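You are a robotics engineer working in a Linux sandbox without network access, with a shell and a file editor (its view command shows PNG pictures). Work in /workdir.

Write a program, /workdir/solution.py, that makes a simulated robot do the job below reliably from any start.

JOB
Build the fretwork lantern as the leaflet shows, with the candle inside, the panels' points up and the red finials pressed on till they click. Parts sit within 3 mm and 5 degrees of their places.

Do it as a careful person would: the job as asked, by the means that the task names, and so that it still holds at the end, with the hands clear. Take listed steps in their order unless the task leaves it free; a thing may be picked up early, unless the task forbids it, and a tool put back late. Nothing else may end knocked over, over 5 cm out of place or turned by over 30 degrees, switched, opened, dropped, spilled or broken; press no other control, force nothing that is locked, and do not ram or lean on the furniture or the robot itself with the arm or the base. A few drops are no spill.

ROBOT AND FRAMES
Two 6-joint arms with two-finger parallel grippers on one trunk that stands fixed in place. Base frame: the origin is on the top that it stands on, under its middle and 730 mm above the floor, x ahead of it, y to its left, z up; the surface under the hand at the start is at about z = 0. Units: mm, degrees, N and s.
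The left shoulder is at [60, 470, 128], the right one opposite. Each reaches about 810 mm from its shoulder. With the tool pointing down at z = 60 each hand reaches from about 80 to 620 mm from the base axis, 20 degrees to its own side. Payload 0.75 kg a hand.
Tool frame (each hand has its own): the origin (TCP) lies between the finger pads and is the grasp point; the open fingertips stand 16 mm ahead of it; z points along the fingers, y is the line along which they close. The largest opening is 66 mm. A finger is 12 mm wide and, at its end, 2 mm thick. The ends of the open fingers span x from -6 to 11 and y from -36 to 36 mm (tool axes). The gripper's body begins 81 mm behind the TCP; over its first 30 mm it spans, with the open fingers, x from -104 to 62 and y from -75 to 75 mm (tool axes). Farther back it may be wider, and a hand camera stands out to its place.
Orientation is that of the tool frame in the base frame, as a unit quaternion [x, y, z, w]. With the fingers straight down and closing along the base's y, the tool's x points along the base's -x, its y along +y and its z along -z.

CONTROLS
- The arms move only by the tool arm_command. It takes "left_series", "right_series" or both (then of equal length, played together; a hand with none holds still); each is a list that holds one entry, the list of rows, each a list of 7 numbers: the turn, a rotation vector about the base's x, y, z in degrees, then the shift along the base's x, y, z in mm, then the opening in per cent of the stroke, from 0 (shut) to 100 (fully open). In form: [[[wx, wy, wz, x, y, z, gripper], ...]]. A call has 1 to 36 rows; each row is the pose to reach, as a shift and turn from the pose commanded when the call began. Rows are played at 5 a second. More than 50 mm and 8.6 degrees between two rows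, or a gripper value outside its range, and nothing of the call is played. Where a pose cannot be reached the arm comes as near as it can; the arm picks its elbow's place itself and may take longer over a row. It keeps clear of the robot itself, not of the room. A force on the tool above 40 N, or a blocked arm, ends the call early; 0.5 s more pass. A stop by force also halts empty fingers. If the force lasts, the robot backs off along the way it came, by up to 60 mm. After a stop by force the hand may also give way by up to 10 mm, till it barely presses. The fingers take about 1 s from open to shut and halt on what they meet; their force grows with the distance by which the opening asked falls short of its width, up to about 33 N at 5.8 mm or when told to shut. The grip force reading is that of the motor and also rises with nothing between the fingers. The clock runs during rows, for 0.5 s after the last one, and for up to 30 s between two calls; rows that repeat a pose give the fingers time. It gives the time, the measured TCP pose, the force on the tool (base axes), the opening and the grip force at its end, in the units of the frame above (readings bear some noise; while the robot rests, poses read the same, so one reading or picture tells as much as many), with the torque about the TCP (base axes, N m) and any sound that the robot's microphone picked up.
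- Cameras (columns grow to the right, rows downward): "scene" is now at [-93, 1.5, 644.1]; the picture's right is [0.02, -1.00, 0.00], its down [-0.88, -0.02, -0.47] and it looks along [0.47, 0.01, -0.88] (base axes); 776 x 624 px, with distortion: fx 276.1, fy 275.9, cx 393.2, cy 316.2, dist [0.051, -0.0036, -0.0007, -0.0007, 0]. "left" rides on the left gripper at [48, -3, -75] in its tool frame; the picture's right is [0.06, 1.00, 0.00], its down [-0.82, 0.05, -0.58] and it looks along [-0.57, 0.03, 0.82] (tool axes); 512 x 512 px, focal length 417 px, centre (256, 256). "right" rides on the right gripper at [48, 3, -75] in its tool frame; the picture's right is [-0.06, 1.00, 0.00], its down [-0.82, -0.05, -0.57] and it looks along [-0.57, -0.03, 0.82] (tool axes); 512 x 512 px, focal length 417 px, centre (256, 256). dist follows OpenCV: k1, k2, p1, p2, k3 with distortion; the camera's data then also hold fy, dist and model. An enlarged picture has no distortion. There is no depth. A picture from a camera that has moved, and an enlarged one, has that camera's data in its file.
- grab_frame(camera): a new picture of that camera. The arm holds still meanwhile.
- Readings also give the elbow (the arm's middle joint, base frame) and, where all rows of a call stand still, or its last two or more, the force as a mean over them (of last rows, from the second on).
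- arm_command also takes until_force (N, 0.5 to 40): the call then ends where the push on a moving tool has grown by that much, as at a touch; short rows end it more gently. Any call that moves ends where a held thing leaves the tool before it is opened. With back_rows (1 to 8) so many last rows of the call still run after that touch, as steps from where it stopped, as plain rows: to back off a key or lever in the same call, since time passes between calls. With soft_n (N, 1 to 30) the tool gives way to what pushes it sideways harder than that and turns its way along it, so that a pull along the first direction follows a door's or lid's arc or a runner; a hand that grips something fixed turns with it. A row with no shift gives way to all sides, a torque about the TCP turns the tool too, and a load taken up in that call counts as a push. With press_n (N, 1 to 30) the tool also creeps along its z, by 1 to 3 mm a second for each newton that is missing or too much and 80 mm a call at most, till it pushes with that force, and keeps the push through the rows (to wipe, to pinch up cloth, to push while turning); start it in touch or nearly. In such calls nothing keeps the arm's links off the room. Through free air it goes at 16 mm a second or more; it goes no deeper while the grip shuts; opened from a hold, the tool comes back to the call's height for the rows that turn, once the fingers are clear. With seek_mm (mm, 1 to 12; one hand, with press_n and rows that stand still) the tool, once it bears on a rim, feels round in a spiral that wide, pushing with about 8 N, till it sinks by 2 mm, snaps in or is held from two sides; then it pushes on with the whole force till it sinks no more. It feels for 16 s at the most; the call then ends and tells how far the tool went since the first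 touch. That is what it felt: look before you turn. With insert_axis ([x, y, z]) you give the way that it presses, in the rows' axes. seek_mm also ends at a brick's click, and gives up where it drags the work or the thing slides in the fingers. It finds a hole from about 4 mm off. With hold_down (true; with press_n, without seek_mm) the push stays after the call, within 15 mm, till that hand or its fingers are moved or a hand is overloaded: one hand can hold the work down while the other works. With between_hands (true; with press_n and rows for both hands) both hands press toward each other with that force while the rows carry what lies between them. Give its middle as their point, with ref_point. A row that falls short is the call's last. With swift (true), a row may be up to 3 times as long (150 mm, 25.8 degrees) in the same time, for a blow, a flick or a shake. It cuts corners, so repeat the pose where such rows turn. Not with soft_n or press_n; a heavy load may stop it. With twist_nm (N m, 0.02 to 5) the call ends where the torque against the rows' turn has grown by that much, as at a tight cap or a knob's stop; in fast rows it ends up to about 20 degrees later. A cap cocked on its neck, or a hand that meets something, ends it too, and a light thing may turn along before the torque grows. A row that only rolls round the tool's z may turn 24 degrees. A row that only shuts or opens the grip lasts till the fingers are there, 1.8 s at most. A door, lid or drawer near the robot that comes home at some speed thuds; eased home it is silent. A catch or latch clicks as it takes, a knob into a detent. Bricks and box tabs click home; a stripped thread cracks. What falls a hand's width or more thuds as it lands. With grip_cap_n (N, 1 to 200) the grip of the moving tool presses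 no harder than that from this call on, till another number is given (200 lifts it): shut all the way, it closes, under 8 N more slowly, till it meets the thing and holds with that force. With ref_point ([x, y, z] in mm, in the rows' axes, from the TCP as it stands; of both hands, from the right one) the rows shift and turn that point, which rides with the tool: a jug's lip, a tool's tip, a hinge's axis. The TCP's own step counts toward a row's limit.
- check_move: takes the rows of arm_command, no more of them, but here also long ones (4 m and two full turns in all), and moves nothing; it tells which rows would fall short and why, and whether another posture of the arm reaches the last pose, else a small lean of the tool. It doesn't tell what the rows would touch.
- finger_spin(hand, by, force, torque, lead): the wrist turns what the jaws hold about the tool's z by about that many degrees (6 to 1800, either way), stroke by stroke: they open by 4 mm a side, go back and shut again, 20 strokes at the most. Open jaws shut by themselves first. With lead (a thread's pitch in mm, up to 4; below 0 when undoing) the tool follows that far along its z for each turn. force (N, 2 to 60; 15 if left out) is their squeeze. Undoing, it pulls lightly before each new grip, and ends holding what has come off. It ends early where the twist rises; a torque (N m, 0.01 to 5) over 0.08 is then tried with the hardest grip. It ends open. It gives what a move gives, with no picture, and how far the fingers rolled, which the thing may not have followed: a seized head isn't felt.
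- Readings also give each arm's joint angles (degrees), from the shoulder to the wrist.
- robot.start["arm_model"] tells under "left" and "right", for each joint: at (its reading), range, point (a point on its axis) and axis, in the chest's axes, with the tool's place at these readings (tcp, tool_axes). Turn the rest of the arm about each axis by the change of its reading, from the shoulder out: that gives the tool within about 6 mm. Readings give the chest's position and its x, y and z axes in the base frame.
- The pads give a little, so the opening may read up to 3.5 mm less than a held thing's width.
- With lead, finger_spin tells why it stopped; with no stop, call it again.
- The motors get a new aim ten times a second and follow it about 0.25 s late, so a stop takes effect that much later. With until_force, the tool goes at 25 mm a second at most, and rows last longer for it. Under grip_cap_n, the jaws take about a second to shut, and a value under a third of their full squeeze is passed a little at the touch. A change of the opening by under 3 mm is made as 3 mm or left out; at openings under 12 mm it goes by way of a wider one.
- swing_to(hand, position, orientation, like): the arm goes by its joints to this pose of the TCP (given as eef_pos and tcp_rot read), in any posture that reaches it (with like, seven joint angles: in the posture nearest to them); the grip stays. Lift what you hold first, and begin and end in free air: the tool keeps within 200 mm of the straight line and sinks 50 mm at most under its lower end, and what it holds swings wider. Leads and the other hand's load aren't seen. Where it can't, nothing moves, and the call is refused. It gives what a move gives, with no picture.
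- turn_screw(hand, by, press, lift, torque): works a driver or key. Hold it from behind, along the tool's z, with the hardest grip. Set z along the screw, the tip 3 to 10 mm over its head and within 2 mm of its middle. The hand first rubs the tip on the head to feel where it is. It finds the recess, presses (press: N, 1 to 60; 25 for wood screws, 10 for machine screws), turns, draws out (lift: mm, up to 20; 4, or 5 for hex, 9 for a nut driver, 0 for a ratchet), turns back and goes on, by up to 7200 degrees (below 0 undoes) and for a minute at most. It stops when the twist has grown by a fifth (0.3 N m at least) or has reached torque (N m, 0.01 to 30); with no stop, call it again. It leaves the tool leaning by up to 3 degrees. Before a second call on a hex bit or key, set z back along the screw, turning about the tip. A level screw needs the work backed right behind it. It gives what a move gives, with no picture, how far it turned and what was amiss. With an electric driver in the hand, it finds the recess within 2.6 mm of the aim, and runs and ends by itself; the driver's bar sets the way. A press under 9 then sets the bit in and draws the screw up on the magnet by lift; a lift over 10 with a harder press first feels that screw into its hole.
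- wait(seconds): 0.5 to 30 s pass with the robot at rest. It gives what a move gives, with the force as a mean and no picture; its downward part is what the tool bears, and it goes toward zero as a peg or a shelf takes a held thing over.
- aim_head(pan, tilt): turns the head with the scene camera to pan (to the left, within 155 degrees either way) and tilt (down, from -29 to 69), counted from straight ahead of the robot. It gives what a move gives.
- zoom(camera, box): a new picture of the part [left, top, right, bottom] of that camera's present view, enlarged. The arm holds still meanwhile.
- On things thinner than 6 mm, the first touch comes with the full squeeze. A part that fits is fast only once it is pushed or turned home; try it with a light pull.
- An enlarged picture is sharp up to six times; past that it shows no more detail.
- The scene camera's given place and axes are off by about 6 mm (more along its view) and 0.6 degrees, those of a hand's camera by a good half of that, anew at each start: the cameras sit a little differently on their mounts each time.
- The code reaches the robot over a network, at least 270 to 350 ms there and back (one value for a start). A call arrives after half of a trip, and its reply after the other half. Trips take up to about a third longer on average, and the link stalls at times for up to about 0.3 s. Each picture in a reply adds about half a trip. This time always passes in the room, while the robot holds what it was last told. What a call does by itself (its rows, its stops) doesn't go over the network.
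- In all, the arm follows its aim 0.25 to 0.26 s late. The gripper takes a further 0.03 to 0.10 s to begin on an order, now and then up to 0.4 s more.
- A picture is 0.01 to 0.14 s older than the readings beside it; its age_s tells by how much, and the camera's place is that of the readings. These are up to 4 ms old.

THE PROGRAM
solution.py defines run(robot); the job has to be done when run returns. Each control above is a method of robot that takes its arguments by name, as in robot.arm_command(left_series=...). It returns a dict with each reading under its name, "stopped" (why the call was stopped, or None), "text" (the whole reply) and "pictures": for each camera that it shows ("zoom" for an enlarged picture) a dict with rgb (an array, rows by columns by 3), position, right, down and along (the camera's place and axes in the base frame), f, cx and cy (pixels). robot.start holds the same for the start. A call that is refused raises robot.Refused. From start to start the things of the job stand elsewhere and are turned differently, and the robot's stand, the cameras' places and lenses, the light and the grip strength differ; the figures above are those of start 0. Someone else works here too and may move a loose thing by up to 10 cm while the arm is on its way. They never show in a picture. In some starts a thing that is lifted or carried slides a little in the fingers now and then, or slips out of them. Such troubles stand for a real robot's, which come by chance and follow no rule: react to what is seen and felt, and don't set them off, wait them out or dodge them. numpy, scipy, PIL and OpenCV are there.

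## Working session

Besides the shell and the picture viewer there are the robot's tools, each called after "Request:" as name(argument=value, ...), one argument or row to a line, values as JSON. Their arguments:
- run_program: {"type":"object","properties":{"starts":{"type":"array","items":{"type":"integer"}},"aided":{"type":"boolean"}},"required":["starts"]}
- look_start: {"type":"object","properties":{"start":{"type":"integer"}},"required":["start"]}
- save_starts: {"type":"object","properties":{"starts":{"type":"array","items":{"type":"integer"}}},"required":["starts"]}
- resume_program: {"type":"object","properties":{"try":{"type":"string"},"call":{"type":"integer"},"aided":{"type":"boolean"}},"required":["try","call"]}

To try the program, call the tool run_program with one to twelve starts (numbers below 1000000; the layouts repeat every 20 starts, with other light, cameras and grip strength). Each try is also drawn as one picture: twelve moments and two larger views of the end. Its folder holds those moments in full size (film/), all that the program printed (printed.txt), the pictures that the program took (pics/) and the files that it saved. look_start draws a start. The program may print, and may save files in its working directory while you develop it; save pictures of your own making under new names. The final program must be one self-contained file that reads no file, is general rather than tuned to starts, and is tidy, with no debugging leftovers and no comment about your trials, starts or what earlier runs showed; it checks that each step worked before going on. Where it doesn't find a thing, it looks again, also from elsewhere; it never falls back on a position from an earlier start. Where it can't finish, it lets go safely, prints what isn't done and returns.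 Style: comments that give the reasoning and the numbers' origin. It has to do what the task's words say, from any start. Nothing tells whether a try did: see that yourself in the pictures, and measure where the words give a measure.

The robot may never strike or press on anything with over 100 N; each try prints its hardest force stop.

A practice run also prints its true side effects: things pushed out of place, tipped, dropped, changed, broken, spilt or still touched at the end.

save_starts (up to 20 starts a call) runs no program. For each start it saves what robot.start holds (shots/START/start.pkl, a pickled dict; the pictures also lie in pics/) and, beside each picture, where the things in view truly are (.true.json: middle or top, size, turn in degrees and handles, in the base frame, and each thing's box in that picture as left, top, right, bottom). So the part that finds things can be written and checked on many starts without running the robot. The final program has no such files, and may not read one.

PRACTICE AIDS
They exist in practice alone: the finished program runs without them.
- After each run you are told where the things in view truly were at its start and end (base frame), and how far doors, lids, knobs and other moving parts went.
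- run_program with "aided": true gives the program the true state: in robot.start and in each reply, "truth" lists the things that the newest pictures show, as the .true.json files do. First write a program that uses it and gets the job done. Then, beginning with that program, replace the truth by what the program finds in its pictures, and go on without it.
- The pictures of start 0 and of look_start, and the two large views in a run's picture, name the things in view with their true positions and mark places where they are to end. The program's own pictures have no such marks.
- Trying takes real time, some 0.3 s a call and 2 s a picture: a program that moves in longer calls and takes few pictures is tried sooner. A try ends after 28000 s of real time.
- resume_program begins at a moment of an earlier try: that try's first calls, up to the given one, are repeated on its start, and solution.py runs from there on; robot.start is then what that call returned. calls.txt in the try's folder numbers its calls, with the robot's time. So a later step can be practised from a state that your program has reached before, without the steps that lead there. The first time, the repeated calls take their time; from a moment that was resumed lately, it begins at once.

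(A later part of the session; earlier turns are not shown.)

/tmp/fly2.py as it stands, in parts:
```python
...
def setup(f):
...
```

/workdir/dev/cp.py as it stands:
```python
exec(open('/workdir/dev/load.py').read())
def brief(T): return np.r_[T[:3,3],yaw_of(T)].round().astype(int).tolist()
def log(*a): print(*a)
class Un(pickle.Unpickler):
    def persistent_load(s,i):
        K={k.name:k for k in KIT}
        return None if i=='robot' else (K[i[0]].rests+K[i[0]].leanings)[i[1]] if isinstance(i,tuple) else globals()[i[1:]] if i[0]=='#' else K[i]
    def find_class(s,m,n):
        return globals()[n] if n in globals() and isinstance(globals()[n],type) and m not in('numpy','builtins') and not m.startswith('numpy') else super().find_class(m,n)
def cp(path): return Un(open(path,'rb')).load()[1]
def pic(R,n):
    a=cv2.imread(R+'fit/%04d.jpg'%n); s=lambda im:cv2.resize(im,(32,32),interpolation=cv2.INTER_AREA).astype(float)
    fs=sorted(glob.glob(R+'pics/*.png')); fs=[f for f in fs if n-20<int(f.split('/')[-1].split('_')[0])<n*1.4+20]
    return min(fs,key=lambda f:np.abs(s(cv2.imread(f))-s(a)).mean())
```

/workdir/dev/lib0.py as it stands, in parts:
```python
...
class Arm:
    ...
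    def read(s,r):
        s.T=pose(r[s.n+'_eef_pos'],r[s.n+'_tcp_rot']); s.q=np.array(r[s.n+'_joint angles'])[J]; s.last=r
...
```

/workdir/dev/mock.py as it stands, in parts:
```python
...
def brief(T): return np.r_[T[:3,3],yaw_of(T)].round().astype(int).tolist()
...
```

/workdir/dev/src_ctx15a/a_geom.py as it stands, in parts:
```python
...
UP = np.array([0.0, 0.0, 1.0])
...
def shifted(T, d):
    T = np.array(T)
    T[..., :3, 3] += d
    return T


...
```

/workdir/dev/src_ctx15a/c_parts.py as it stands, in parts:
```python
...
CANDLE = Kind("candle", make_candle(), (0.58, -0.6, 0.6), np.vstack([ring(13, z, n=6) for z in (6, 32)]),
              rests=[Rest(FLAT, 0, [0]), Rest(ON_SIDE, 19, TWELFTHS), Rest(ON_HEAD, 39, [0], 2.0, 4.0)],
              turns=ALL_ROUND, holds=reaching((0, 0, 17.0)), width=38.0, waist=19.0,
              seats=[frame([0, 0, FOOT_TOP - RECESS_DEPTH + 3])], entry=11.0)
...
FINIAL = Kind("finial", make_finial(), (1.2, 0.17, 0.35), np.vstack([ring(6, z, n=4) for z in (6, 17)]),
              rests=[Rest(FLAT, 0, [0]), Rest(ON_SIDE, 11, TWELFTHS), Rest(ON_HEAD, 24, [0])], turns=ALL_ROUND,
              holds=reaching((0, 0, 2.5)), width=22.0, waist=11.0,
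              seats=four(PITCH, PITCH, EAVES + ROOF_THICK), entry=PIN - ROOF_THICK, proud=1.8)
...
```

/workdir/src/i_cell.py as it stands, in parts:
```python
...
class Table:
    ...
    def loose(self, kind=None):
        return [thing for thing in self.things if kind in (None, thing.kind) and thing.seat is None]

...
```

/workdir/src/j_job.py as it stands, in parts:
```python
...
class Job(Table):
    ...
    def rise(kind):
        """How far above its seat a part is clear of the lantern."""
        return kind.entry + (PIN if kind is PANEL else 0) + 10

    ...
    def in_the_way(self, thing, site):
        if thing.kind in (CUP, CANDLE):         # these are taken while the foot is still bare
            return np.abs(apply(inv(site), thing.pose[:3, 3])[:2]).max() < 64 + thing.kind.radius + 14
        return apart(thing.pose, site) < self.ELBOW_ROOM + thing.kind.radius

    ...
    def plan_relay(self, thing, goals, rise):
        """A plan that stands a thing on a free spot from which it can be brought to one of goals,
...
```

Request:
run_program(
  starts=[2025,2031,2015,2016,2019,2013,2012,2014,2017,2018,2022,2024],
)

```text
start 2025: the program ran to its end; ended at 1524 s after 698 calls; force stops 1, the hardest at 47 N; side effects: none; picture: runs/061_start2025/film.png
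truly, at the start (base frame, mm): lantern foot middle [108.0, 209.0, 11.0], turned 134.0 degrees; grooved post middle [223.0, 286.0, 75.0], turned 0.0 degrees; fretwork panel middle [353.0, 272.0, 56.0], turned 0.0 degrees; grooved post middle [223.0, 232.0, 75.0], turned 90.0 degrees; fretwork panel middle [353.0, 218.0, 56.0], turned 0.0 degrees; grooved post middle [223.0, 178.0, 75.0], turned -90.0 degrees; fretwork panel middle [353.0, 168.0, 56.0], turned 0.0 degrees; grooved post middle [223.0, 124.0, 75.0], turned 0.0 degrees; fretwork panel middle [353.0, 118.0, 56.0], turned 0.0 degrees; brass candle cup middle [241.0, -238.0, 7.0], turned 68.0 degrees; votive candle middle [386.0, -37.0, 20.0], turned 10.0 degrees; lantern roof middle [398.0, -205.0, 17.0], turned -90.0 degrees; brass cowl middle [91.0, -244.0, 20.0], turned 33.0 degrees; wooden finial middle [300.0, -401.0, 12.0], turned 104.0 degrees; wooden finial middle [326.0, 63.0, 12.0], turned -43.0 degrees; wooden finial middle [257.0, 38.0, 12.0], turned -90.0 degrees
truly, at the end (base frame, mm): lantern foot middle [297.0, 18.0, 11.0], turned -20.0 degrees; grooved post middle [324.0, -41.0, 77.0], turned -110.0 degrees; fretwork panel middle [254.0, 34.0, 74.0], turned -111.0 degrees; grooved post middle [238.0, -9.0, 77.0], turned 160.0 degrees; fretwork panel middle [281.0, -25.0, 74.0], turned 160.0 degrees; grooved post middle [356.0, 45.0, 77.0], turned -20.0 degrees; fretwork panel middle [340.0, 2.0, 74.0], turned 70.0 degrees; grooved post middle [270.0, 77.0, 77.0], turned 70.0 degrees; fretwork panel middle [312.0, 61.0, 74.0], turned -20.0 degrees; brass candle cup middle [297.0, 19.0, 24.0], turned 82.0 degrees; votive candle middle [297.0, 20.0, 40.0], turned 21.0 degrees; lantern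 roof middle [297.0, 18.0, 132.0], turned -20.0 degrees; brass cowl middle [297.0, 18.0, 150.0], turned -32.0 degrees; wooden finial middle [324.0, -41.0, 149.0], turned -157.0 degrees; wooden finial middle [269.0, 77.0, 149.0], turned -33.0 degrees; wooden finial middle [238.0, -9.0, 149.0], turned -6.0 degrees
Trouble: the left arm was stopped: stopped in row 5 (left hand): the held thing left the tool; the commanded pose is now the measured one.
Trouble: the left arm was stopped: stopped in row 9 (left hand): the held thing left the tool; the commanded pose is now the measured one.
Trouble: the left arm was stopped: stopped in row 3 (left hand): the force on the tool passed its limit at 47 N (the readings are from after the stop); the commanded pose is now the measured one.
The lantern is built.

start 2031: the program ran to its end; ended at 1369 s after 620 calls; force stops 0; side effects: none; picture: runs/061_start2031/film.png
truly, at the start (base frame, mm): lantern foot middle [419.0, -57.0, 11.0], turned -92.0 degrees; grooved post middle [273.0, 236.0, 75.0], turned 0.0 degrees; fretwork panel middle [403.0, 222.0, 56.0], turned 0.0 degrees; grooved post middle [273.0, 182.0, 75.0], turned 90.0 degrees; fretwork panel middle [403.0, 168.0, 56.0], turned 0.0 degrees; grooved post middle [273.0, 128.0, 75.0], turned -90.0 degrees; fretwork panel middle [403.0, 118.0, 56.0], turned 0.0 degrees; grooved post middle [273.0, 74.0, 75.0], turned 0.0 degrees; fretwork panel middle [403.0, 68.0, 56.0], turned 0.0 degrees; brass candle cup middle [247.0, -23.0, 7.0], turned 142.0 degrees; votive candle middle [228.0, -223.0, 20.0], turned -68.0 degrees; lantern roof middle [448.0, -255.0, 17.0], turned -90.0 degrees; brass cowl middle [40.0, -187.0, 20.0],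 turned 37.0 degrees; wooden finial middle [396.0, -350.0, 12.0], turned 55.0 degrees; wooden finial middle [248.0, -130.0, 12.0], turned -13.0 degrees; wooden finial middle [325.0, -399.0, 12.0], turned -145.0 degrees
truly, at the end (base frame, mm): lantern foot middle [161.0, 183.0, 11.0], turned -100.0 degrees; grooved post middle [214.0, 220.0, 77.0], turned -10.0 degrees; fretwork panel middle [117.0, 191.0, 74.0], turned 80.0 degrees; grooved post middle [108.0, 145.0, 77.0], turned 170.0 degrees; fretwork panel middle [153.0, 137.0, 74.0], turned -10.0 degrees; grooved post middle [199.0, 130.0, 77.0], turned -100.0 degrees; grooved post middle [124.0, 236.0, 77.0], turned 80.0 degrees; votive candle middle [162.0, 182.0, 40.0], turned -62.0 degrees; lantern roof middle [162.0, 183.0, 132.0], turned -100.0 degrees; brass cowl middle [163.0, 183.0, 150.0], turned -2.0 degrees; wooden finial middle [199.0, 130.0, 149.0], turned 0.0 degrees; wooden finial middle [124.0, 236.0, 149.0], turned -7.0 degrees; wooden finial middle [214.0, 220.0, 149.0], turned -11.0 degrees; wooden finial middle [108.0, 145.0, 149.0], turned -133.0 degrees; sliding fretwork lid middle [156.0, 690.0, 22.0], turned -90.0 degrees
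The lantern is built.

start 2015: the program ran to its end; ended at 1621 s after 758 calls; force stops 0; side effects: none; picture: runs/061_start2015/film.png
truly, at the start (base frame, mm): lantern foot middle [58.0, 261.0, 11.0], turned 128.0 degrees; grooved post middle [173.0, 336.0, 75.0], turned 0.0 degrees; fretwork panel middle [303.0, 322.0, 56.0], turned 0.0 degrees; grooved post middle [173.0, 282.0, 75.0], turned 90.0 degrees; fretwork panel middle [303.0, 268.0, 56.0], turned 0.0 degrees; grooved post middle [173.0, 228.0, 75.0], turned -90.0 degrees; fretwork panel middle [303.0, 218.0, 56.0], turned 0.0 degrees; grooved post middle [173.0, 174.0, 75.0], turned 0.0 degrees; fretwork panel middle [303.0, 168.0, 56.0], turned 0.0 degrees; brass candle cup middle [267.0, -46.0, 7.0], turned -84.0 degrees; votive candle middle [199.0, -188.0, 20.0], turned -133.0 degrees; lantern roof middle [343.0, -154.0, 17.0], turned -91.0 degrees; brass cowl middle [195.0, -318.0, 20.0], turned 153.0 degrees; wooden finial middle [254.0, 89.0, 12.0], turned 61.0 degrees; wooden finial middle [-69.0, -99.0, 12.0], turned 172.0 degrees; wooden finial middle [140.0, -104.0, 12.0], turned 70.0 degrees
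truly, at the end (base frame, mm): lantern foot middle [264.0, 63.0, 11.0], turned 170.0 degrees; grooved post middle [226.0, 116.0, 77.0], turned 80.0 degrees; grooved post middle [302.0, 10.0, 77.0], turned -100.0 degrees; fretwork panel middle [219.0, 71.0, 74.0], turned -100.0 degrees; grooved post middle [211.0, 25.0, 77.0], turned 170.0 degrees; lantern roof middle [264.0, 62.0, 132.0], turned 170.0 degrees; brass cowl middle [263.0, 63.0, 150.0], turned 113.0 degrees; wooden finial middle [302.0, 10.0, 149.0], turned 65.0 degrees; wooden finial middle [226.0, 116.0, 149.0], turned 123.0 degrees; wooden finial middle [317.0, 101.0, 149.0], turned 19.0 degrees; wooden finial middle [210.0, 25.0, 149.0], turned -56.0 degrees
Trouble: the finial sticks on its way in.
The lantern is built.

start 2016: the program ran to its end; ended at 385 s after 211 calls; force stops 0; side effects: none; picture: runs/061_start2016/film.png
truly, at the start (base frame, mm): lantern foot middle [425.0, 59.0, 11.0], turned -135.0 degrees; grooved post middle [273.0, 336.0, 75.0], turned 0.0 degrees; fretwork panel middle [403.0, 322.0, 56.0], turned 0.0 degrees; grooved post middle [273.0, 282.0, 75.0], turned 90.0 degrees; fretwork panel middle [403.0, 268.0, 56.0], turned 0.0 degrees; grooved post middle [273.0, 228.0, 75.0], turned -90.0 degrees; fretwork panel middle [403.0, 218.0, 56.0], turned 0.0 degrees; grooved post middle [273.0, 174.0, 75.0], turned 0.0 degrees; fretwork panel middle [403.0, 168.0, 56.0], turned 0.0 degrees; brass candle cup middle [247.0, -177.0, 7.0], turned 96.0 degrees; votive candle middle [234.0, -12.0, 20.0], turned -171.0 degrees; lantern roof middle [396.0, -149.0, 15.0], turned -117.0 degrees; brass cowl middle [108.0, -247.0, 20.0], turned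 141.0 degrees; wooden finial middle [190.0, 128.0, 12.0], turned 171.0 degrees; wooden finial middle [219.0, -264.0, 12.0], turned 5.0 degrees; wooden finial middle [285.0, 110.0, 12.0], turned 96.0 degrees
truly, at the end (base frame, mm): lantern foot middle [421.0, 58.0, 11.0], turned -135.0 degrees; grooved post middle [273.0, 336.0, 75.0], turned 0.0 degrees; fretwork panel middle [403.0, 322.0, 56.0], turned 0.0 degrees; grooved post middle [273.0, 282.0, 75.0], turned 90.0 degrees; fretwork panel middle [403.0, 268.0, 56.0], turned 0.0 degrees; grooved post middle [273.0, 228.0, 75.0], turned -90.0 degrees; fretwork panel middle [403.0, 218.0, 56.0], turned 0.0 degrees; grooved post middle [273.0, 174.0, 75.0], turned 0.0 degrees; fretwork panel middle [403.0, 168.0, 56.0], turned 0.0 degrees; brass candle cup middle [247.0, -177.0, 7.0], turned 96.0 degrees; votive candle middle [234.0, -12.0, 20.0], turned -171.0 degrees; lantern roof middle [396.0, -149.0, 15.0], turned -117.0 degrees; brass cowl middle [108.0, -247.0, 20.0], turned 141.0 degrees; wooden finial middle [144.0, 279.0, 12.0], turned 142.0 degrees; wooden finial middle [219.0, -264.0, 12.0], turned 5.0 degrees; wooden finial middle [163.0, 200.0, 12.0], turned 80.0 degrees
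Trouble: the left hand has no room where it is to go.
Trouble: the left hand has no room where it is to go.
Trouble: the left hand has no room where it is to go.
Trouble: the left hand has no room where it is to go.
Trouble: the left hand has no room where it is to go.
Trouble: the left hand has no room where it is to go.
Trouble: the left hand has no room where it is to go.
Trouble: the left hand has no room where it is to go.
Trouble: the left hand has no room where it is to go.
Trouble: the left hand has no room where it is to go.
Trouble: the left hand has no room where it is to go.
Trouble: the left hand has no room where it is to go.
Trouble: the left hand has no room where it is to go.
Not yet built in: cup (1), candle (1), post (4), panel (4), roof (1), finial (4), cowl (1)

start 2019: the program ran to its end; ended at 1586 s after 705 calls; force stops 0; side effects: none; picture: runs/061_start2019/film.png
truly, at the start (base frame, mm): lantern foot middle [52.0, 224.0, 11.0], turned -52.0 degrees; grooved post middle [223.0, 286.0, 75.0], turned 0.0 degrees; fretwork panel middle [353.0, 272.0, 56.0], turned 0.0 degrees; grooved post middle [223.0, 232.0, 75.0], turned 90.0 degrees; fretwork panel middle [353.0, 218.0, 56.0], turned 0.0 degrees; grooved post middle [223.0, 178.0, 75.0], turned -90.0 degrees; fretwork panel middle [353.0, 168.0, 56.0], turned 0.0 degrees; grooved post middle [223.0, 124.0, 75.0], turned 0.0 degrees; fretwork panel middle [353.0, 118.0, 56.0], turned 0.0 degrees; brass candle cup middle [146.0, -179.0, 7.0], turned -38.0 degrees; votive candle middle [368.0, 27.0, 20.0], turned 7.0 degrees; lantern roof middle [405.0, -176.0, 16.0], turned -89.0 degrees; brass cowl middle [255.0, -340.0, 20.0], turned 111.0 degrees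; wooden finial middle [233.0, -101.0, 12.0], turned 58.0 degrees; wooden finial middle [381.0, -77.0, 12.0], turned 130.0 degrees; wooden finial middle [288.0, 43.0, 12.0], turned 124.0 degrees
truly, at the end (base frame, mm): lantern foot middle [265.0, 16.0, 11.0], turned -50.0 degrees; grooved post middle [200.0, 21.0, 77.0], turned 131.0 degrees; fretwork panel middle [294.0, -20.0, 74.0], turned 40.0 degrees; grooved post middle [260.0, -49.0, 77.0], turned -140.0 degrees; fretwork panel middle [236.0, 51.0, 74.0], turned 40.0 degrees; grooved post middle [271.0, 81.0, 77.0], turned 41.0 degrees; fretwork panel middle [230.0, -14.0, 74.0], turned -50.0 degrees; lantern roof middle [265.0, 16.0, 132.0], turned 41.0 degrees; brass cowl middle [265.0, 16.0, 150.0], turned 151.0 degrees; wooden finial middle [271.0, 81.0, 149.0], turned 130.0 degrees; wooden finial middle [200.0, 21.0, 149.0], turned 156.0 degrees; wooden finial middle [331.0, 10.0, 149.0], turned -153.0 degrees; wooden finial middle [260.0, -49.0, 149.0], turned -145.0 degrees; sliding fretwork lid middle [106.0, 740.0, 22.0], turned -90.0 degrees
Trouble: the lantern isn't where it was.
The lantern is built.

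start 2013: the program ran to its end; ended at 1424 s after 654 calls; force stops 0; side effects: none; picture: runs/061_start2013/film.png
truly, at the start (base frame, mm): lantern foot middle [336.0, 64.0, 11.0], turned -158.0 degrees; grooved post middle [273.0, 336.0, 75.0], turned 0.0 degrees; fretwork panel middle [403.0, 322.0, 56.0], turned 0.0 degrees; grooved post middle [273.0, 282.0, 75.0], turned 90.0 degrees; fretwork panel middle [403.0, 268.0, 56.0], turned 0.0 degrees; grooved post middle [273.0, 228.0, 75.0], turned -90.0 degrees; fretwork panel middle [403.0, 218.0, 56.0], turned 0.0 degrees; grooved post middle [273.0, 174.0, 75.0], turned 0.0 degrees; fretwork panel middle [403.0, 168.0, 56.0], turned 0.0 degrees; brass candle cup middle [489.0, -244.0, 7.0], turned 71.0 degrees; votive candle middle [348.0, -134.0, 20.0], turned 60.0 degrees; lantern roof middle [466.0, -129.0, 16.0], turned -91.0 degrees; brass cowl middle [174.0, -158.0, 20.0], turned -175.0 degrees; wooden finial middle [342.0, -219.0, 12.0], turned -159.0 degrees; wooden finial middle [239.0, -74.0, 12.0], turned -40.0 degrees; wooden finial middle [126.0, -243.0, 12.0], turned -131.0 degrees
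truly, at the end (base frame, mm): lantern foot middle [284.0, 61.0, 11.0], turned 169.0 degrees; grooved post middle [321.0, 7.0, 77.0], turned -101.0 degrees; fretwork panel middle [240.0, 70.0, 74.0], turned -101.0 degrees; grooved post middle [231.0, 24.0, 77.0], turned 169.0 degrees; fretwork panel middle [276.0, 15.0, 74.0], turned 169.0 degrees; grooved post middle [338.0, 97.0, 77.0], turned -11.0 degrees; fretwork panel middle [330.0, 51.0, 74.0], turned 79.0 degrees; grooved post middle [248.0, 115.0, 77.0], turned 79.0 degrees; fretwork panel middle [293.0, 106.0, 74.0], turned -11.0 degrees; lantern roof middle [284.0, 61.0, 132.0], turned -101.0 degrees; brass cowl middle [285.0, 62.0, 150.0], turned 175.0 degrees; wooden finial middle [321.0, 7.0, 149.0], turned -140.0 degrees; wooden finial middle [248.0, 115.0, 149.0], turned -6.0 degrees; wooden finial middle [231.0, 24.0, 149.0], turned -126.0 degrees; wooden finial middle [338.0, 97.0, 149.0], turned 92.0 degrees; sliding fretwork lid middle [156.0, 790.0, 22.0], turned -90.0 degrees
The lantern is built.

start 2012: the program ran to its end; ended at 1325 s after 596 calls; force stops 0; side effects: none; picture: runs/061_start2012/film.png
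truly, at the start (base frame, mm): lantern foot middle [272.0, 61.0, 11.0], turned 77.0 degrees; grooved post middle [173.0, 336.0, 75.0], turned 0.0 degrees; fretwork panel middle [303.0, 322.0, 56.0], turned 0.0 degrees; grooved post middle [173.0, 282.0, 75.0], turned 90.0 degrees; fretwork panel middle [303.0, 268.0, 56.0], turned 0.0 degrees; grooved post middle [173.0, 228.0, 75.0], turned -90.0 degrees; fretwork panel middle [303.0, 218.0, 56.0], turned 0.0 degrees; grooved post middle [173.0, 174.0, 75.0], turned 0.0 degrees; fretwork panel middle [303.0, 168.0, 56.0], turned 0.0 degrees; brass candle cup middle [147.0, -103.0, 7.0], turned 26.0 degrees; votive candle middle [96.0, -239.0, 20.0], turned 138.0 degrees; lantern roof middle [342.0, -158.0, 17.0], turned -93.0 degrees; brass cowl middle [337.0, -390.0, 20.0], turned -13.0 degrees; wooden finial middle [198.0, -326.0, 12.0], turned -88.0 degrees; wooden finial middle [430.0, -255.0, 12.0], turned 165.0 degrees; wooden finial middle [173.0, -202.0, 12.0], turned 109.0 degrees
truly, at the end (base frame, mm): lantern foot middle [274.0, 57.0, 11.0], turned 76.0 degrees; grooved post middle [219.0, 23.0, 77.0], turned 166.0 degrees; fretwork panel middle [230.0, 68.0, 74.0], turned -104.0 degrees; grooved post middle [241.0, 113.0, 77.0], turned 76.0 degrees; fretwork panel middle [264.0, 12.0, 74.0], turned 166.0 degrees; grooved post middle [308.0, 2.0, 77.0], turned -104.0 degrees; fretwork panel middle [319.0, 46.0, 74.0], turned 76.0 degrees; grooved post middle [330.0, 91.0, 77.0], turned -14.0 degrees; fretwork panel middle [285.0, 102.0, 74.0], turned -14.0 degrees; brass candle cup middle [275.0, 58.0, 24.0], turned -61.0 degrees; votive candle middle [275.0, 57.0, 40.0], turned 110.0 degrees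; lantern roof middle [274.0, 57.0, 132.0], turned -104.0 degrees; brass cowl middle [274.0, 57.0, 150.0], turned 32.0 degrees; wooden finial middle [308.0, 2.0, 149.0], turned -100.0 degrees; wooden finial middle [241.0, 113.0, 149.0], turned -164.0 degrees; wooden finial middle [330.0, 91.0, 149.0], turned 54.0 degrees
The lantern is built.

start 2014: the program ran to its end; ended at 1489 s after 669 calls; force stops 0; side effects: none; picture: runs/061_start2014/film.png
truly, at the start (base frame, mm): lantern foot middle [318.0, 47.0, 11.0], turned -3.0 degrees; grooved post middle [173.0, 336.0, 75.0], turned 0.0 degrees; fretwork panel middle [303.0, 322.0, 56.0], turned 0.0 degrees; grooved post middle [173.0, 282.0, 75.0], turned 90.0 degrees; fretwork panel middle [303.0, 268.0, 56.0], turned 0.0 degrees; grooved post middle [173.0, 228.0, 75.0], turned -90.0 degrees; fretwork panel middle [303.0, 218.0, 56.0], turned 0.0 degrees; grooved post middle [173.0, 174.0, 75.0], turned 0.0 degrees; fretwork panel middle [303.0, 168.0, 56.0], turned 0.0 degrees; brass candle cup middle [213.0, -175.0, 7.0], turned 151.0 degrees; votive candle middle [8.0, -204.0, 20.0], turned -136.0 degrees; lantern roof middle [333.0, -125.0, 14.0], turned -98.0 degrees; brass cowl middle [295.0, -285.0, 20.0], turned -13.0 degrees; wooden finial middle [197.0, -95.0, 12.0], turned -52.0 degrees; wooden finial middle [159.0, -267.0, 12.0], turned -49.0 degrees; wooden finial middle [43.0, -286.0, 12.0], turned -20.0 degrees
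truly, at the end (base frame, mm): lantern foot middle [259.0, 47.0, 11.0], turned -20.0 degrees; grooved post middle [318.0, 75.0, 77.0], turned -20.0 degrees; fretwork panel middle [302.0, 31.0, 74.0], turned 71.0 degrees; grooved post middle [231.0, 106.0, 77.0], turned 71.0 degrees; fretwork panel middle [275.0, 91.0, 74.0], turned -20.0 degrees; grooved post middle [287.0, -12.0, 77.0], turned -110.0 degrees; fretwork panel middle [217.0, 62.0, 74.0], turned -110.0 degrees; grooved post middle [200.0, 19.0, 77.0], turned 160.0 degrees; fretwork panel middle [244.0, 3.0, 74.0], turned 160.0 degrees; brass candle cup middle [259.0, 47.0, 24.0], turned 145.0 degrees; votive candle middle [259.0, 48.0, 40.0], turned -170.0 degrees; lantern roof middle [259.0, 46.0, 132.0], turned 160.0 degrees; brass cowl middle [259.0, 46.0, 150.0], turned 13.0 degrees; wooden finial middle [318.0, 75.0, 149.0], turned -71.0 degrees; wooden finial middle [287.0, -12.0, 149.0], turned -37.0 degrees; wooden finial middle [231.0, 106.0, 149.0], turned -101.0 degrees
The lantern is built.

start 2017: the program ran to its end; ended at 1329 s after 597 calls; force stops 0; side effects: none; picture: runs/061_start2017/film.png
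truly, at the start (base frame, mm): lantern foot middle [228.0, 48.0, 11.0], turned -88.0 degrees; grooved post middle [173.0, 336.0, 75.0], turned 0.0 degrees; fretwork panel middle [303.0, 322.0, 56.0], turned 0.0 degrees; grooved post middle [173.0, 282.0, 75.0], turned 90.0 degrees; fretwork panel middle [303.0, 268.0, 56.0], turned 0.0 degrees; grooved post middle [173.0, 228.0, 75.0], turned -90.0 degrees; fretwork panel middle [303.0, 218.0, 56.0], turned 0.0 degrees; grooved post middle [173.0, 174.0, 75.0], turned 0.0 degrees; fretwork panel middle [303.0, 168.0, 56.0], turned 0.0 degrees; brass candle cup middle [376.0, 14.0, 7.0], turned 176.0 degrees; votive candle middle [376.0, 99.0, 20.0], turned -10.0 degrees; lantern roof middle [345.0, -183.0, 17.0], turned -84.0 degrees; brass cowl middle [305.0, -318.0, 20.0], turned -30.0 degrees; wooden finial middle [-28.0, -212.0, 12.0], turned -125.0 degrees; wooden finial middle [100.0, -144.0, 12.0], turned 0.0 degrees; wooden finial middle [112.0, 4.0, 12.0], turned -107.0 degrees
truly, at the end (base frame, mm): lantern foot middle [256.0, 48.0, 11.0], turned -110.0 degrees; grooved post middle [197.0, 21.0, 77.0], turned 160.0 degrees; grooved post middle [228.0, 107.0, 77.0], turned 70.0 degrees; fretwork panel middle [272.0, 91.0, 74.0], turned -20.0 degrees; grooved post middle [283.0, -11.0, 77.0], turned -110.0 degrees; fretwork panel middle [213.0, 64.0, 74.0], turned -110.0 degrees; grooved post middle [315.0, 76.0, 77.0], turned -20.0 degrees; fretwork panel middle [240.0, 5.0, 74.0], turned 160.0 degrees; votive candle middle [257.0, 47.0, 40.0], turned -14.0 degrees; lantern roof middle [256.0, 48.0, 132.0], turned -110.0 degrees; brass cowl middle [256.0, 49.0, 150.0], turned 11.0 degrees; wooden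 finial middle [197.0, 21.0, 149.0], turned 156.0 degrees; wooden finial middle [228.0, 107.0, 149.0], turned -50.0 degrees; wooden finial middle [315.0, 76.0, 149.0], turned 53.0 degrees; wooden finial middle [283.0, -11.0, 149.0], turned 15.0 degrees
The lantern is built.

start 2018: the program ran to its end; ended at 1287 s after 585 calls; force stops 0; side effects: none; picture: runs/061_start2018/film.png
truly, at the start (base frame, mm): lantern foot middle [220.0, 38.0, 11.0], turned -117.0 degrees; grooved post middle [173.0, 336.0, 75.0], turned 0.0 degrees; fretwork panel middle [303.0, 322.0, 56.0], turned 0.0 degrees; grooved post middle [173.0, 282.0, 75.0], turned 90.0 degrees; fretwork panel middle [303.0, 268.0, 56.0], turned 0.0 degrees; grooved post middle [173.0, 228.0, 75.0], turned -90.0 degrees; fretwork panel middle [303.0, 218.0, 56.0], turned 0.0 degrees; grooved post middle [173.0, 174.0, 75.0], turned 0.0 degrees; fretwork panel middle [303.0, 168.0, 56.0], turned 0.0 degrees; brass candle cup middle [362.0, -46.0, 7.0], turned 12.0 degrees; votive candle middle [178.0, -112.0, 20.0], turned 91.0 degrees; lantern roof middle [348.0, -155.0, 17.0], turned -90.0 degrees; brass cowl middle [402.0, -356.0, 20.0], turned 122.0 degrees; wooden finial middle [81.0, -108.0, 12.0], turned 146.0 degrees; wooden finial middle [177.0, -390.0, 12.0], turned -29.0 degrees; wooden finial middle [252.0, -261.0, 12.0], turned -121.0 degrees
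truly, at the end (base frame, mm): lantern foot middle [254.0, 43.0, 11.0], turned -111.0 degrees; grooved post middle [313.0, 70.0, 77.0], turned -21.0 degrees; fretwork panel middle [297.0, 27.0, 74.0], turned 69.0 degrees; grooved post middle [227.0, 102.0, 77.0], turned 70.0 degrees; fretwork panel middle [270.0, 86.0, 74.0], turned -21.0 degrees; grooved post middle [280.0, -16.0, 77.0], turned -110.0 degrees; fretwork panel middle [210.0, 60.0, 74.0], turned 70.0 degrees; grooved post middle [194.0, 16.0, 77.0], turned 160.0 degrees; fretwork panel middle [238.0, 0.0, 74.0], turned -20.0 degrees; brass candle cup middle [253.0, 44.0, 24.0], turned 22.0 degrees; votive candle middle [254.0, 45.0, 40.0], turned 70.0 degrees; lantern roof middle [253.0, 43.0, 132.0], turned -21.0 degrees; brass cowl middle [253.0, 44.0, 150.0], turned -170.0 degrees; wooden finial middle [227.0, 102.0, 149.0], turned 96.0 degrees; wooden finial middle [194.0, 16.0, 149.0], turned -62.0 degrees; wooden finial middle [313.0, 70.0, 149.0], turned -67.0 degrees
The lantern is built.

start 2022: the program ran to its end; ended at 1360 s after 599 calls; force stops 0; side effects: none; picture: runs/061_start2022/film.png
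truly, at the start (base frame, mm): lantern foot middle [163.0, 17.0, 11.0], turned 131.0 degrees; grooved post middle [173.0, 336.0, 75.0], turned 0.0 degrees; fretwork panel middle [303.0, 322.0, 56.0], turned 0.0 degrees; grooved post middle [173.0, 282.0, 75.0], turned 90.0 degrees; fretwork panel middle [303.0, 268.0, 56.0], turned 0.0 degrees; grooved post middle [173.0, 228.0, 75.0], turned -90.0 degrees; fretwork panel middle [303.0, 218.0, 56.0], turned 0.0 degrees; grooved post middle [173.0, 174.0, 75.0], turned 0.0 degrees; fretwork panel middle [303.0, 168.0, 56.0], turned 0.0 degrees; brass candle cup middle [142.0, -193.0, 7.0], turned 7.0 degrees; votive candle middle [295.0, -44.0, 20.0], turned 117.0 degrees; lantern roof middle [348.0, -155.0, 17.0], turned -90.0 degrees; brass cowl middle [345.0, -299.0, 20.0], turned 136.0 degrees; wooden finial middle [20.0, -196.0, 12.0], turned -27.0 degrees; wooden finial middle [249.0, -227.0, 12.0], turned 117.0 degrees; wooden finial middle [288.0, 101.0, 12.0], turned 123.0 degrees
truly, at the end (base frame, mm): lantern foot middle [269.0, 61.0, 11.0], turned 81.0 degrees; grooved post middle [322.0, 99.0, 77.0], turned -9.0 degrees; grooved post middle [231.0, 114.0, 77.0], turned 81.0 degrees; fretwork panel middle [276.0, 107.0, 74.0], turned -10.0 degrees; grooved post middle [307.0, 8.0, 77.0], turned -99.0 degrees; fretwork panel middle [224.0, 69.0, 74.0], turned -100.0 degrees; grooved post middle [216.0, 23.0, 77.0], turned 171.0 degrees; votive candle middle [270.0, 61.0, 40.0], turned 122.0 degrees; lantern roof middle [269.0, 61.0, 132.0], turned -99.0 degrees; brass cowl middle [269.0, 62.0, 150.0], turned 171.0 degrees; wooden finial middle [216.0, 23.0, 149.0], turned -36.0 degrees; wooden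 finial middle [322.0, 99.0, 149.0], turned 78.0 degrees; wooden finial middle [307.0, 8.0, 149.0], turned -121.0 degrees; wooden finial middle [231.0, 114.0, 149.0], turned -3.0 degrees
Trouble: the right arm was stopped: stopped in row 7 (right hand): the held thing left the tool; the commanded pose is now the measured one.
The lantern is built.

start 2024: the program ran to its end; ended at 1491 s after 647 calls; force stops 0; side effects: none; picture: runs/061_start2024/film.png
truly, at the start (base frame, mm): lantern foot middle [274.0, 1.0, 11.0], turned -96.0 degrees; grooved post middle [173.0, 336.0, 75.0], turned 0.0 degrees; fretwork panel middle [303.0, 322.0, 56.0], turned 0.0 degrees; grooved post middle [173.0, 282.0, 75.0], turned 90.0 degrees; fretwork panel middle [303.0, 268.0, 56.0], turned 0.0 degrees; grooved post middle [173.0, 228.0, 75.0], turned -90.0 degrees; fretwork panel middle [303.0, 218.0, 56.0], turned 0.0 degrees; grooved post middle [173.0, 174.0, 75.0], turned 0.0 degrees; fretwork panel middle [303.0, 168.0, 56.0], turned 0.0 degrees; brass candle cup middle [117.0, -346.0, 7.0], turned -74.0 degrees; votive candle middle [205.0, -247.0, 20.0], turned -50.0 degrees; lantern roof middle [348.0, -155.0, 17.0], turned -90.0 degrees; brass cowl middle [454.0, -298.0, 20.0], turned -39.0 degrees; wooden finial middle [153.0, -104.0, 12.0], turned -131.0 degrees; wooden finial middle [80.0, -181.0, 12.0], turned 163.0 degrees; wooden finial middle [104.0, -286.0, 12.0], turned 137.0 degrees
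truly, at the end (base frame, mm): lantern foot middle [279.0, 44.0, 11.0], turned -108.0 degrees; grooved post middle [337.0, 73.0, 77.0], turned -18.0 degrees; fretwork panel middle [322.0, 29.0, 74.0], turned 72.0 degrees; grooved post middle [249.0, 102.0, 77.0], turned 72.0 degrees; fretwork panel middle [292.0, 88.0, 74.0], turned -18.0 degrees; grooved post middle [308.0, -14.0, 77.0], turned -107.0 degrees; fretwork panel middle [235.0, 58.0, 74.0], turned -108.0 degrees; grooved post middle [220.0, 14.0, 77.0], turned 162.0 degrees; fretwork panel middle [264.0, 0.0, 74.0], turned 162.0 degrees; brass candle cup middle [279.0, 44.0, 24.0], turned -168.0 degrees; votive candle middle [278.0, 45.0, 40.0], turned -39.0 degrees; lantern roof middle [278.0, 44.0, 132.0], turned -108.0 degrees; brass cowl middle [277.0, 44.0, 150.0], turned 0.0 degrees; wooden finial middle [337.0, 73.0, 149.0], turned 169.0 degrees; wooden finial middle [249.0, 102.0, 149.0], turned 100.0 degrees; wooden finial middle [220.0, 14.0, 149.0], turned -171.0 degrees
Trouble: the right arm was stopped: stopped in row 7 (right hand): the held thing left the tool; the commanded pose is now the measured one.
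Trouble: the right arm was stopped: stopped in row 14 (right hand): the held thing left the tool; the commanded pose is now the measured one.
The lantern is built.
```

```bash
cd /workdir && dev/lg 061 2016 55 135 | head -30; echo; grep -n "TROUBLE\|low way\|foot \|SLID" runs/061_start2025/log.txt | cut -c1-210 | head -30
```

```text
59 171 site [250.0, 50.0, 0.0, 0.0, 0.0, 70.0] [inf, 10.6, 20.6] foot [432.0, 59.1, 0.0, -0.0, -0.0, 45.6]
59 171 finial ASIDE left 5.0 lean 10 [291.6, 108.7, -0.3, 0.3, -0.3, -45.0] [170.0, 200.0, 0.0, 0.0, 0.0, -60.0]
61 196 seen 0.96 [0.84 0.86 -1.48 0.14 -0.37 0. ]
70 212 hold [1.15 -0.39 -1.73 -0.12 0.21 0.07] 20.7
70 212 low way 24.0 True 5 6 5
76 228 seen 1.0 [0.46 -0.9 -1.73 -0. -0.3 -0. ]
76 228 finial ASIDE left 4.8 lean 0 [196.5, 126.1, -0.2, -0.1, -0.1, -30.0] [150.0, 280.0, 0.0, 0.0, 0.0, -60.0]
78 239 seen 1.0 [0.49 1.28 -0.99 0.12 -0.3 0. ]
84 251 hold [0.85 -0.45 -0.23 -0.23 -0.87 -0.04] 21.8
84 251 low way 24.0 True 4 3 3
90 265 seen 0.97 [0.6 -0.72 -0.76 0.65 0.07 0. ]
90 265 foot direct left 0.0 lean 0 [432.0, 59.1, 0.0, 0.0, -0.0, -44.4] [250.0, 50.0, 0.0, -0.0, -0.0, -110.0]
92 275 seen 1.0 [0.04 0.19 -0.22 0.34 -0.19 -0.01]
99 288 hold [0.56 -0.54 0.27 -0.02 -0.12 -0.32] 39.8
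99 288 TROUBLE the left hand has no room where it is to go
108 291 TROUBLE the left hand has no room where it is to go
117 298 TROUBLE the left hand has no room where it is to go
126 306 TROUBLE the left hand has no room where it is to go
135 313 TROUBLE the left hand has no room where it is to go

9:13 12    found foot 0 [97.5, 205.8, 5.5, 0.0, -0.0, 43.9]
36:59 133 site [300.0, 20.0, 0.0, 0.0, 0.0, 70.0] [inf, 14.1, 23.7] foot [105.9, 210.4, 0.1, -0.0, 0.0, 44.3]
52:90 228 foot direct left 1.6 lean 20 [105.9, 210.4, 0.1, -0.0, 0.0, 44.3] [300.0, 20.0, 0.0, 0.0, 0.0, 160.0]
56:98 252    low way 14.0 True 4 4 6
58:99 255 TROUBLE the left arm was stopped: stopped in row 5 (left hand): the held thing left the tool; the commanded pose is now the measured one
59:112 270    found foot 0 [99.5, 219.2, 0.6, -0.2, -0.2, 46.0]
61:114 284    refound foot 213 213 233 233 0 [99.5, 219.2, -0.0, 0.1, 0.2, 46.1]
62:114 284 foot direct left 1.7 lean 0 [99.5, 219.2, -0.0, -0.0, 0.2, -43.9] [300.0, 20.0, 0.0, 0.0, 0.0, 160.0]
67:123 311 TROUBLE the left arm was stopped: stopped in row 9 (left hand): the held thing left the tool; the commanded pose is now the measured one
68:137 328    found foot 0 [108.0, 229.0, 1.0, -0.3, -0.1, 56.3]
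70:139 341    refound foot 246 246 249 249 0 [108.3, 229.2, -0.1, -0.1, 0.2, 56.3]
71:139 341 foot direct left 2.1 lean 20 [108.3, 229.2, -0.1, -0.1, 0.2, 56.3] [300.0, 20.0, 0.0, 0.0, 0.0, 160.0]
77:146 359 TROUBLE the left arm was stopped: stopped in row 3 (left hand): the force on the tool passed its limit at 47 N (the readings are from after the stop); the commanded pose is now the measured one
79:157 369 foot direct left 1.5 lean 20 [55.0, 241.3, 0.0, -0.0, -0.0, -123.0] [300.0, 20.0, 0.0, 0.0, 0.0, 70.0]
85:190 464 site [297.5, 19.7, 0.2, 0.0, 0.0, 69.8] [6.5, 8.9, 18.5] foot [297.5, 19.7, 0.2, 0.0, 0.0, 69.8]
97:211 511    SLID 1.0 [-0.1  -0.13  0.3   6.2  -3.33  0.08]
102:221 526    SLID 0.99 [-0.06 -0.07  0.17  3.84 -2.18  0.11]
220:418 923    SLID 0.89 [-0.19  0.83 -3.6   0.08 -3.6   0.03]
```

```bash
cd /workdir && sed -n 52,84p runs/061_start2025/log.txt | cut -c1-230;  grep -E "^(11[5-9]|12[0-4]|14[0-8]) " runs/061_start2025/plays.txt | cut -c1-200; ls runs/061_start2025/pics | tr '\n' ' ' | cut -c1200-2600
```

```text
90 228 foot direct left 1.6 lean 20 [105.9, 210.4, 0.1, -0.0, 0.0, 44.3] [300.0, 20.0, 0.0, 0.0, 0.0, 160.0]
93 243    seen 1.0 [0.34 0.07 0.19 0.13 0.02 0.03]
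95 248       settle [-0.56 -0.66 -0.13] [-0.03 -0.16 -0.18] [ 0.34  0.07 -0.06 -0.15 -0.19  0.21]
98 252    hold [ 0.84  0.51  0.38  0.2  -0.04  0.05] 39.8
98 252    low way 14.0 True 4 4 6
99 255    ! arm_command stopped in row 5 (left hand): the held thing left the tool; the commanded pose is now the measured one ['stopped in row 5 (left hand): the held thing left the tool; the commanded pose is now the measured on
99 255 TROUBLE the left arm was stopped: stopped in row 5 (left hand): the held thing left the tool; the commanded pose is now the measured one
112 270    found foot 0 [99.5, 219.2, 0.6, -0.2, -0.2, 46.0]
114 284    seen 0.97 [ 0.06 -0.04 -0.57  0.13  0.38  0.05]
114 284    refound foot 213 213 233 233 0 [99.5, 219.2, -0.0, 0.1, 0.2, 46.1]
114 284 foot direct left 1.7 lean 0 [99.5, 219.2, -0.0, -0.0, 0.2, -43.9] [300.0, 20.0, 0.0, 0.0, 0.0, 160.0]
117 297    seen 1.0 [-0.03  0.38  0.15 -0.16 -0.16  0.03]
119 302       settle [0.46 0.65 0.32] [-0.12  0.11 -0.03] [-0.29 -0.2   0.12  0.19 -0.   -0.45]
122 306    hold [0.74 0.46 1.   0.66 0.02 0.58] 40.0
123 311    ! arm_command stopped in row 9 (left hand): the held thing left the tool; the commanded pose is now the measured one ['stopped in row 9 (left hand): the held thing left the tool; the commanded pose is now the measured o
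123 311 TROUBLE the left arm was stopped: stopped in row 9 (left hand): the held thing left the tool; the commanded pose is now the measured one
137 328    found foot 0 [108.0, 229.0, 1.0, -0.3, -0.1, 56.3]
139 341    seen 1.0 [ 0.36  0.26 -1.02  0.03  0.28  0.03]
139 341    refound foot 246 246 249 249 0 [108.3, 229.2, -0.1, -0.1, 0.2, 56.3]
139 341 foot direct left 2.1 lean 20 [108.3, 229.2, -0.1, -0.1, 0.2, 56.3] [300.0, 20.0, 0.0, 0.0, 0.0, 160.0]
141 349    seen 1.0 [ 0.19  0.67  0.23 -0.11  0.11  0.01]
143 354       settle [ 1.66 -1.51  4.25] [-0.64  0.04  0.29] [-0.6  -0.84 -0.29  0.11  0.67 -0.16]
144 356       settle [ 1.5  -2.    4.12] [-0.64 -0.2   0.11] [-0.27 -0.78 -0.35 -0.19  0.47  0.14]
145 358       settle [ 1.81 -2.41  3.85] [-0.64 -0.2   0.42] [-0.23 -0.68 -0.35 -0.19  0.27  0.44]
146 359    ! arm_command stopped in row 3 (left hand): the force on the tool passed its limit at 47 N (the readings are from after the stop); the commanded pose is now the measured one ['stopped in row 3 (left hand): the force on 
146 359 TROUBLE the left arm was stopped: stopped in row 3 (left hand): the force on the tool passed its limit at 47 N (the readings are from after the stop); the commanded pose is now the measured one
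157 369    lantern 1.0 233 [-53.53  11.45   0.12   0.05  -0.05   0.71]
157 369 foot direct left 1.5 lean 20 [55.0, 241.3, 0.0, -0.0, -0.0, -123.0] [300.0, 20.0, 0.0, 0.0, 0.0, 70.0]
159 382    seen 0.99 [ 0.35  0.35 -0.06 -0.08  0.13  0.07]
161 388       settle [-0.36 -0.13  0.37] [-0.05 -0.    0.02] [ 0.1  -0.1   0.01 -0.03  0.    0.15]
164 392    hold [ 0.77  0.58  0.58  0.4   0.08 -0.07] 39.8
171 414    seen 1.0 [-1.6   0.16 -0.48  0.32  0.07  0.17]
190 464 calibrated [297.5, 19.7, 0.2, 0.0, 0.0, 69.8] [-0.06 -0.05  0.56 -0.01 -0.02 -0.02] [15, 11] [-0.36  0.12 -0.15 -1.43  1.35  1.87 -2.9  -0.81  2.46 -0.39 -0.04 -0.01 -1.18 -0.8  -0.79] [ 0.75  0.09 -0.25  0.19 -2.74  2.27 
116 -1 72.747 -17.31 137.179 1.465 58.021 -153.838 73.015 -16.722 137.342 1.5 58.2 -154.0 0.6 -0.1 -0.3 -0.02 0.03 0.0
118 -1 72.564 -15.285 139.973 1.457 52.976 -153.341 72.867 -14.94 140.669 1.4 52.8 -153.0 -0.6 -0.7 0.0 0.03 0.0 0.01
119 -1 72.509 -11.337 142.06 1.531 46.958 -153.595 72.454 -11.112 142.734 1.7 46.9 -153.9 -1.4 0.0 -0.2 0.03 -0.03 0.0
120 -1 72.341 -11.416 142.09 1.593 46.957 -153.801 72.284 -11.07 142.691 1.8 46.9 -154.3 -0.8 0.2 -0.5 0.03 -0.1 0.06
121 -1 72.171 -13.284 140.932 1.677 49.983 -154.175 72.315 -12.444 141.213 1.6 50.0 -154.4 -0.1 -2.1 -2.1 0.06 -0.02 0.02
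123 -1 71.899 -22.039 130.251 1.293 70.157 -154.301 72.012 -21.735 130.894 1.4 70.1 -154.4 0.0 0.1 -2.1 -0.03 0.0 0.03
124 -1 71.899 -22.039 130.251 1.293 70.157 -154.301 72.027 -21.749 130.905 1.4 70.3 -154.4 0.1 0.2 0.6 -0.06 -0.01 -0.02
140 -1 65.747 -31.779 151.269 23.704 49.608 107.006 65.853 -31.674 151.768 23.5 49.7 107.2 1.5 0.6 -1.2 -0.04 -0.03 -0.04
142 -1 67.488 -27.865 153.249 25.756 43.61 105.643 67.551 -27.603 153.68 25.7 43.5 105.8 -0.3 0.8 0.6 -0.02 -0.03 0.04
143 -1 70.072 -22.052 155.058 29.09 35.981 103.294 69.557 -22.681 155.211 29.1 36.6 103.3 1.9 7.8 17.7 0.24 0.18 -0.09
144 -1 70.323 -21.476 155.295 29.011 35.494 103.396 69.886 -22.615 155.153 28.8 36.4 103.6 3.8 12.0 28.8 0.53 0.59 -0.32
145 -1 70.403 -21.155 155.467 29.105 35.289 103.336 69.923 -22.52 155.153 28.8 36.2 103.9 4.0 16.0 34.2 0.63 0.75 -0.42
146 -1 70.011 -21.561 155.201 29.472 35.667 102.944 69.708 -22.464 155.103 29.3 36.4 103.2 1.7 1.9 6.8 0.08 0.19 -0.06
147 -1 70.011 -21.561 155.201 29.472 35.667 102.944 69.762 -22.473 155.073 29.2 36.4 103.2 -0.7 0.7 2.4 0.01 0.08 -0.04
148 1 11.061 -31.082 112.033 -0.087 100.816 9.574 11.058 -30.969 112.464 0.0 101.0 9.5 -0.2 0.3 0.0 0.05 0.01 -0.03
106_right.json 106_right.png 110_right.json 110_right.png 114_left.json 114_left.png 120_left.json 120_left.png 129_scene.json 129_scene.png 130_zoom.json 130_zoom.png 131_zoom.json 131_zoom.png 132_zoom.json 132_zoom.png 133_zoom.json 133_zoom.png 134_zoom.json 134_zoom.png 135_zoom.json 135_zoom.png 137_left.json 137_left.png 141_left.json 141_left.png 146_left.json 146_left.png 156_scene.json 156_scene.png 157_zoom.json 157_zoom.png 158_zoom.json 158_zoom.png 159_zoom.json 159_zoom.png 160_zoom.json 160_zoom.png 161_zoom.json 161_zoom.png 162_zoom.json 162_zoom.png 164_left.json 164_left.png 167_left.json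 167_left.png 178_scene.json 178_scene.png 179_zoom.json 179_zoom.png 180_zoom.json 180_zoom.png 181_zoom.json 181_zoom.png 182_zoom.json 182_zoom.png 183_zoom.json 183_zoom.png 184_zoom.json 184_zoom.png 186_left.json 186_left.png 192_left.json 192_left.png 195_left.json 195_left.png 200_left.json 200_left.png 202_left.json 202_left.png 204_left.json 204_left.png 206_left.json 206_left.png 208_left.json 208_left.png 211_left.json 211_left.png 214_right.json 214_right.png 216_right.json 216_right.png 218_right.json 218_right.png 221_zoom.json 221_zoom.png 223_right.json 223_right.png 233_right.json 233_right.png 235_right.json 235_right.png 236_zoom.json 236_zoom.png 242_right.json 242_right.png 243_zoom.json 243_zoom.png 245_right.json 245_right.png 246_zoom.json 246_zoom.pn
```

```bash
cd /workdir && cat > /tmp/a2.py <<'E'
__name__='x'
exec(open('/tmp/fly2.py').read())
job=cp('/workdir/runs/061_start2016/cp_find_kit0.pkl')
for t in job.loose(FINIAL): print(brief(t.pose))
job,arm,q=setup('/workdir/runs/061_start2016/cp_find_kit0.pkl')
print([ (t.kind.name,brief(t.pose)) for t in job.things if t.kind.round])
job=cp('/workdir/runs/061_start2016/cp_find_kit0.pkl')
print([ (t.kind.name,brief(t.pose),job.in_the_way(t,job.site)) for t in job.things if t.kind.round])
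c=job.loose(CANDLE)[0]
print(job.plan_relay(c, shifted(job.site @ c.kind.seats, c.kind.proud * UP), job.rise(c.kind)))
E
python3 /tmp/a2.py
```

```text
[475, -290, 0, 0]
[227, -266, 0, 0]
[292, 109, 0, 0]
[196, 126, 0, 0]
[('cowl', [116, -249, 0, 0]), ('cup', [255, -178, 0, 0]), ('finial', [475, -290, 0, 0]), ('finial', [227, -266, 0, 0])]
[('cowl', [116, -249, 0, 0], np.False_), ('cup', [255, -178, 0, 0], np.False_), ('finial', [475, -290, 0, 0], np.False_), ('finial', [227, -266, 0, 0], np.False_), ('finial', [292, 109, 0, 0], np.True_), ('finial', [196, 126, 0, 0], np.True_), ('candle', [242, -15, 38, 42], np.True_)]
None
```

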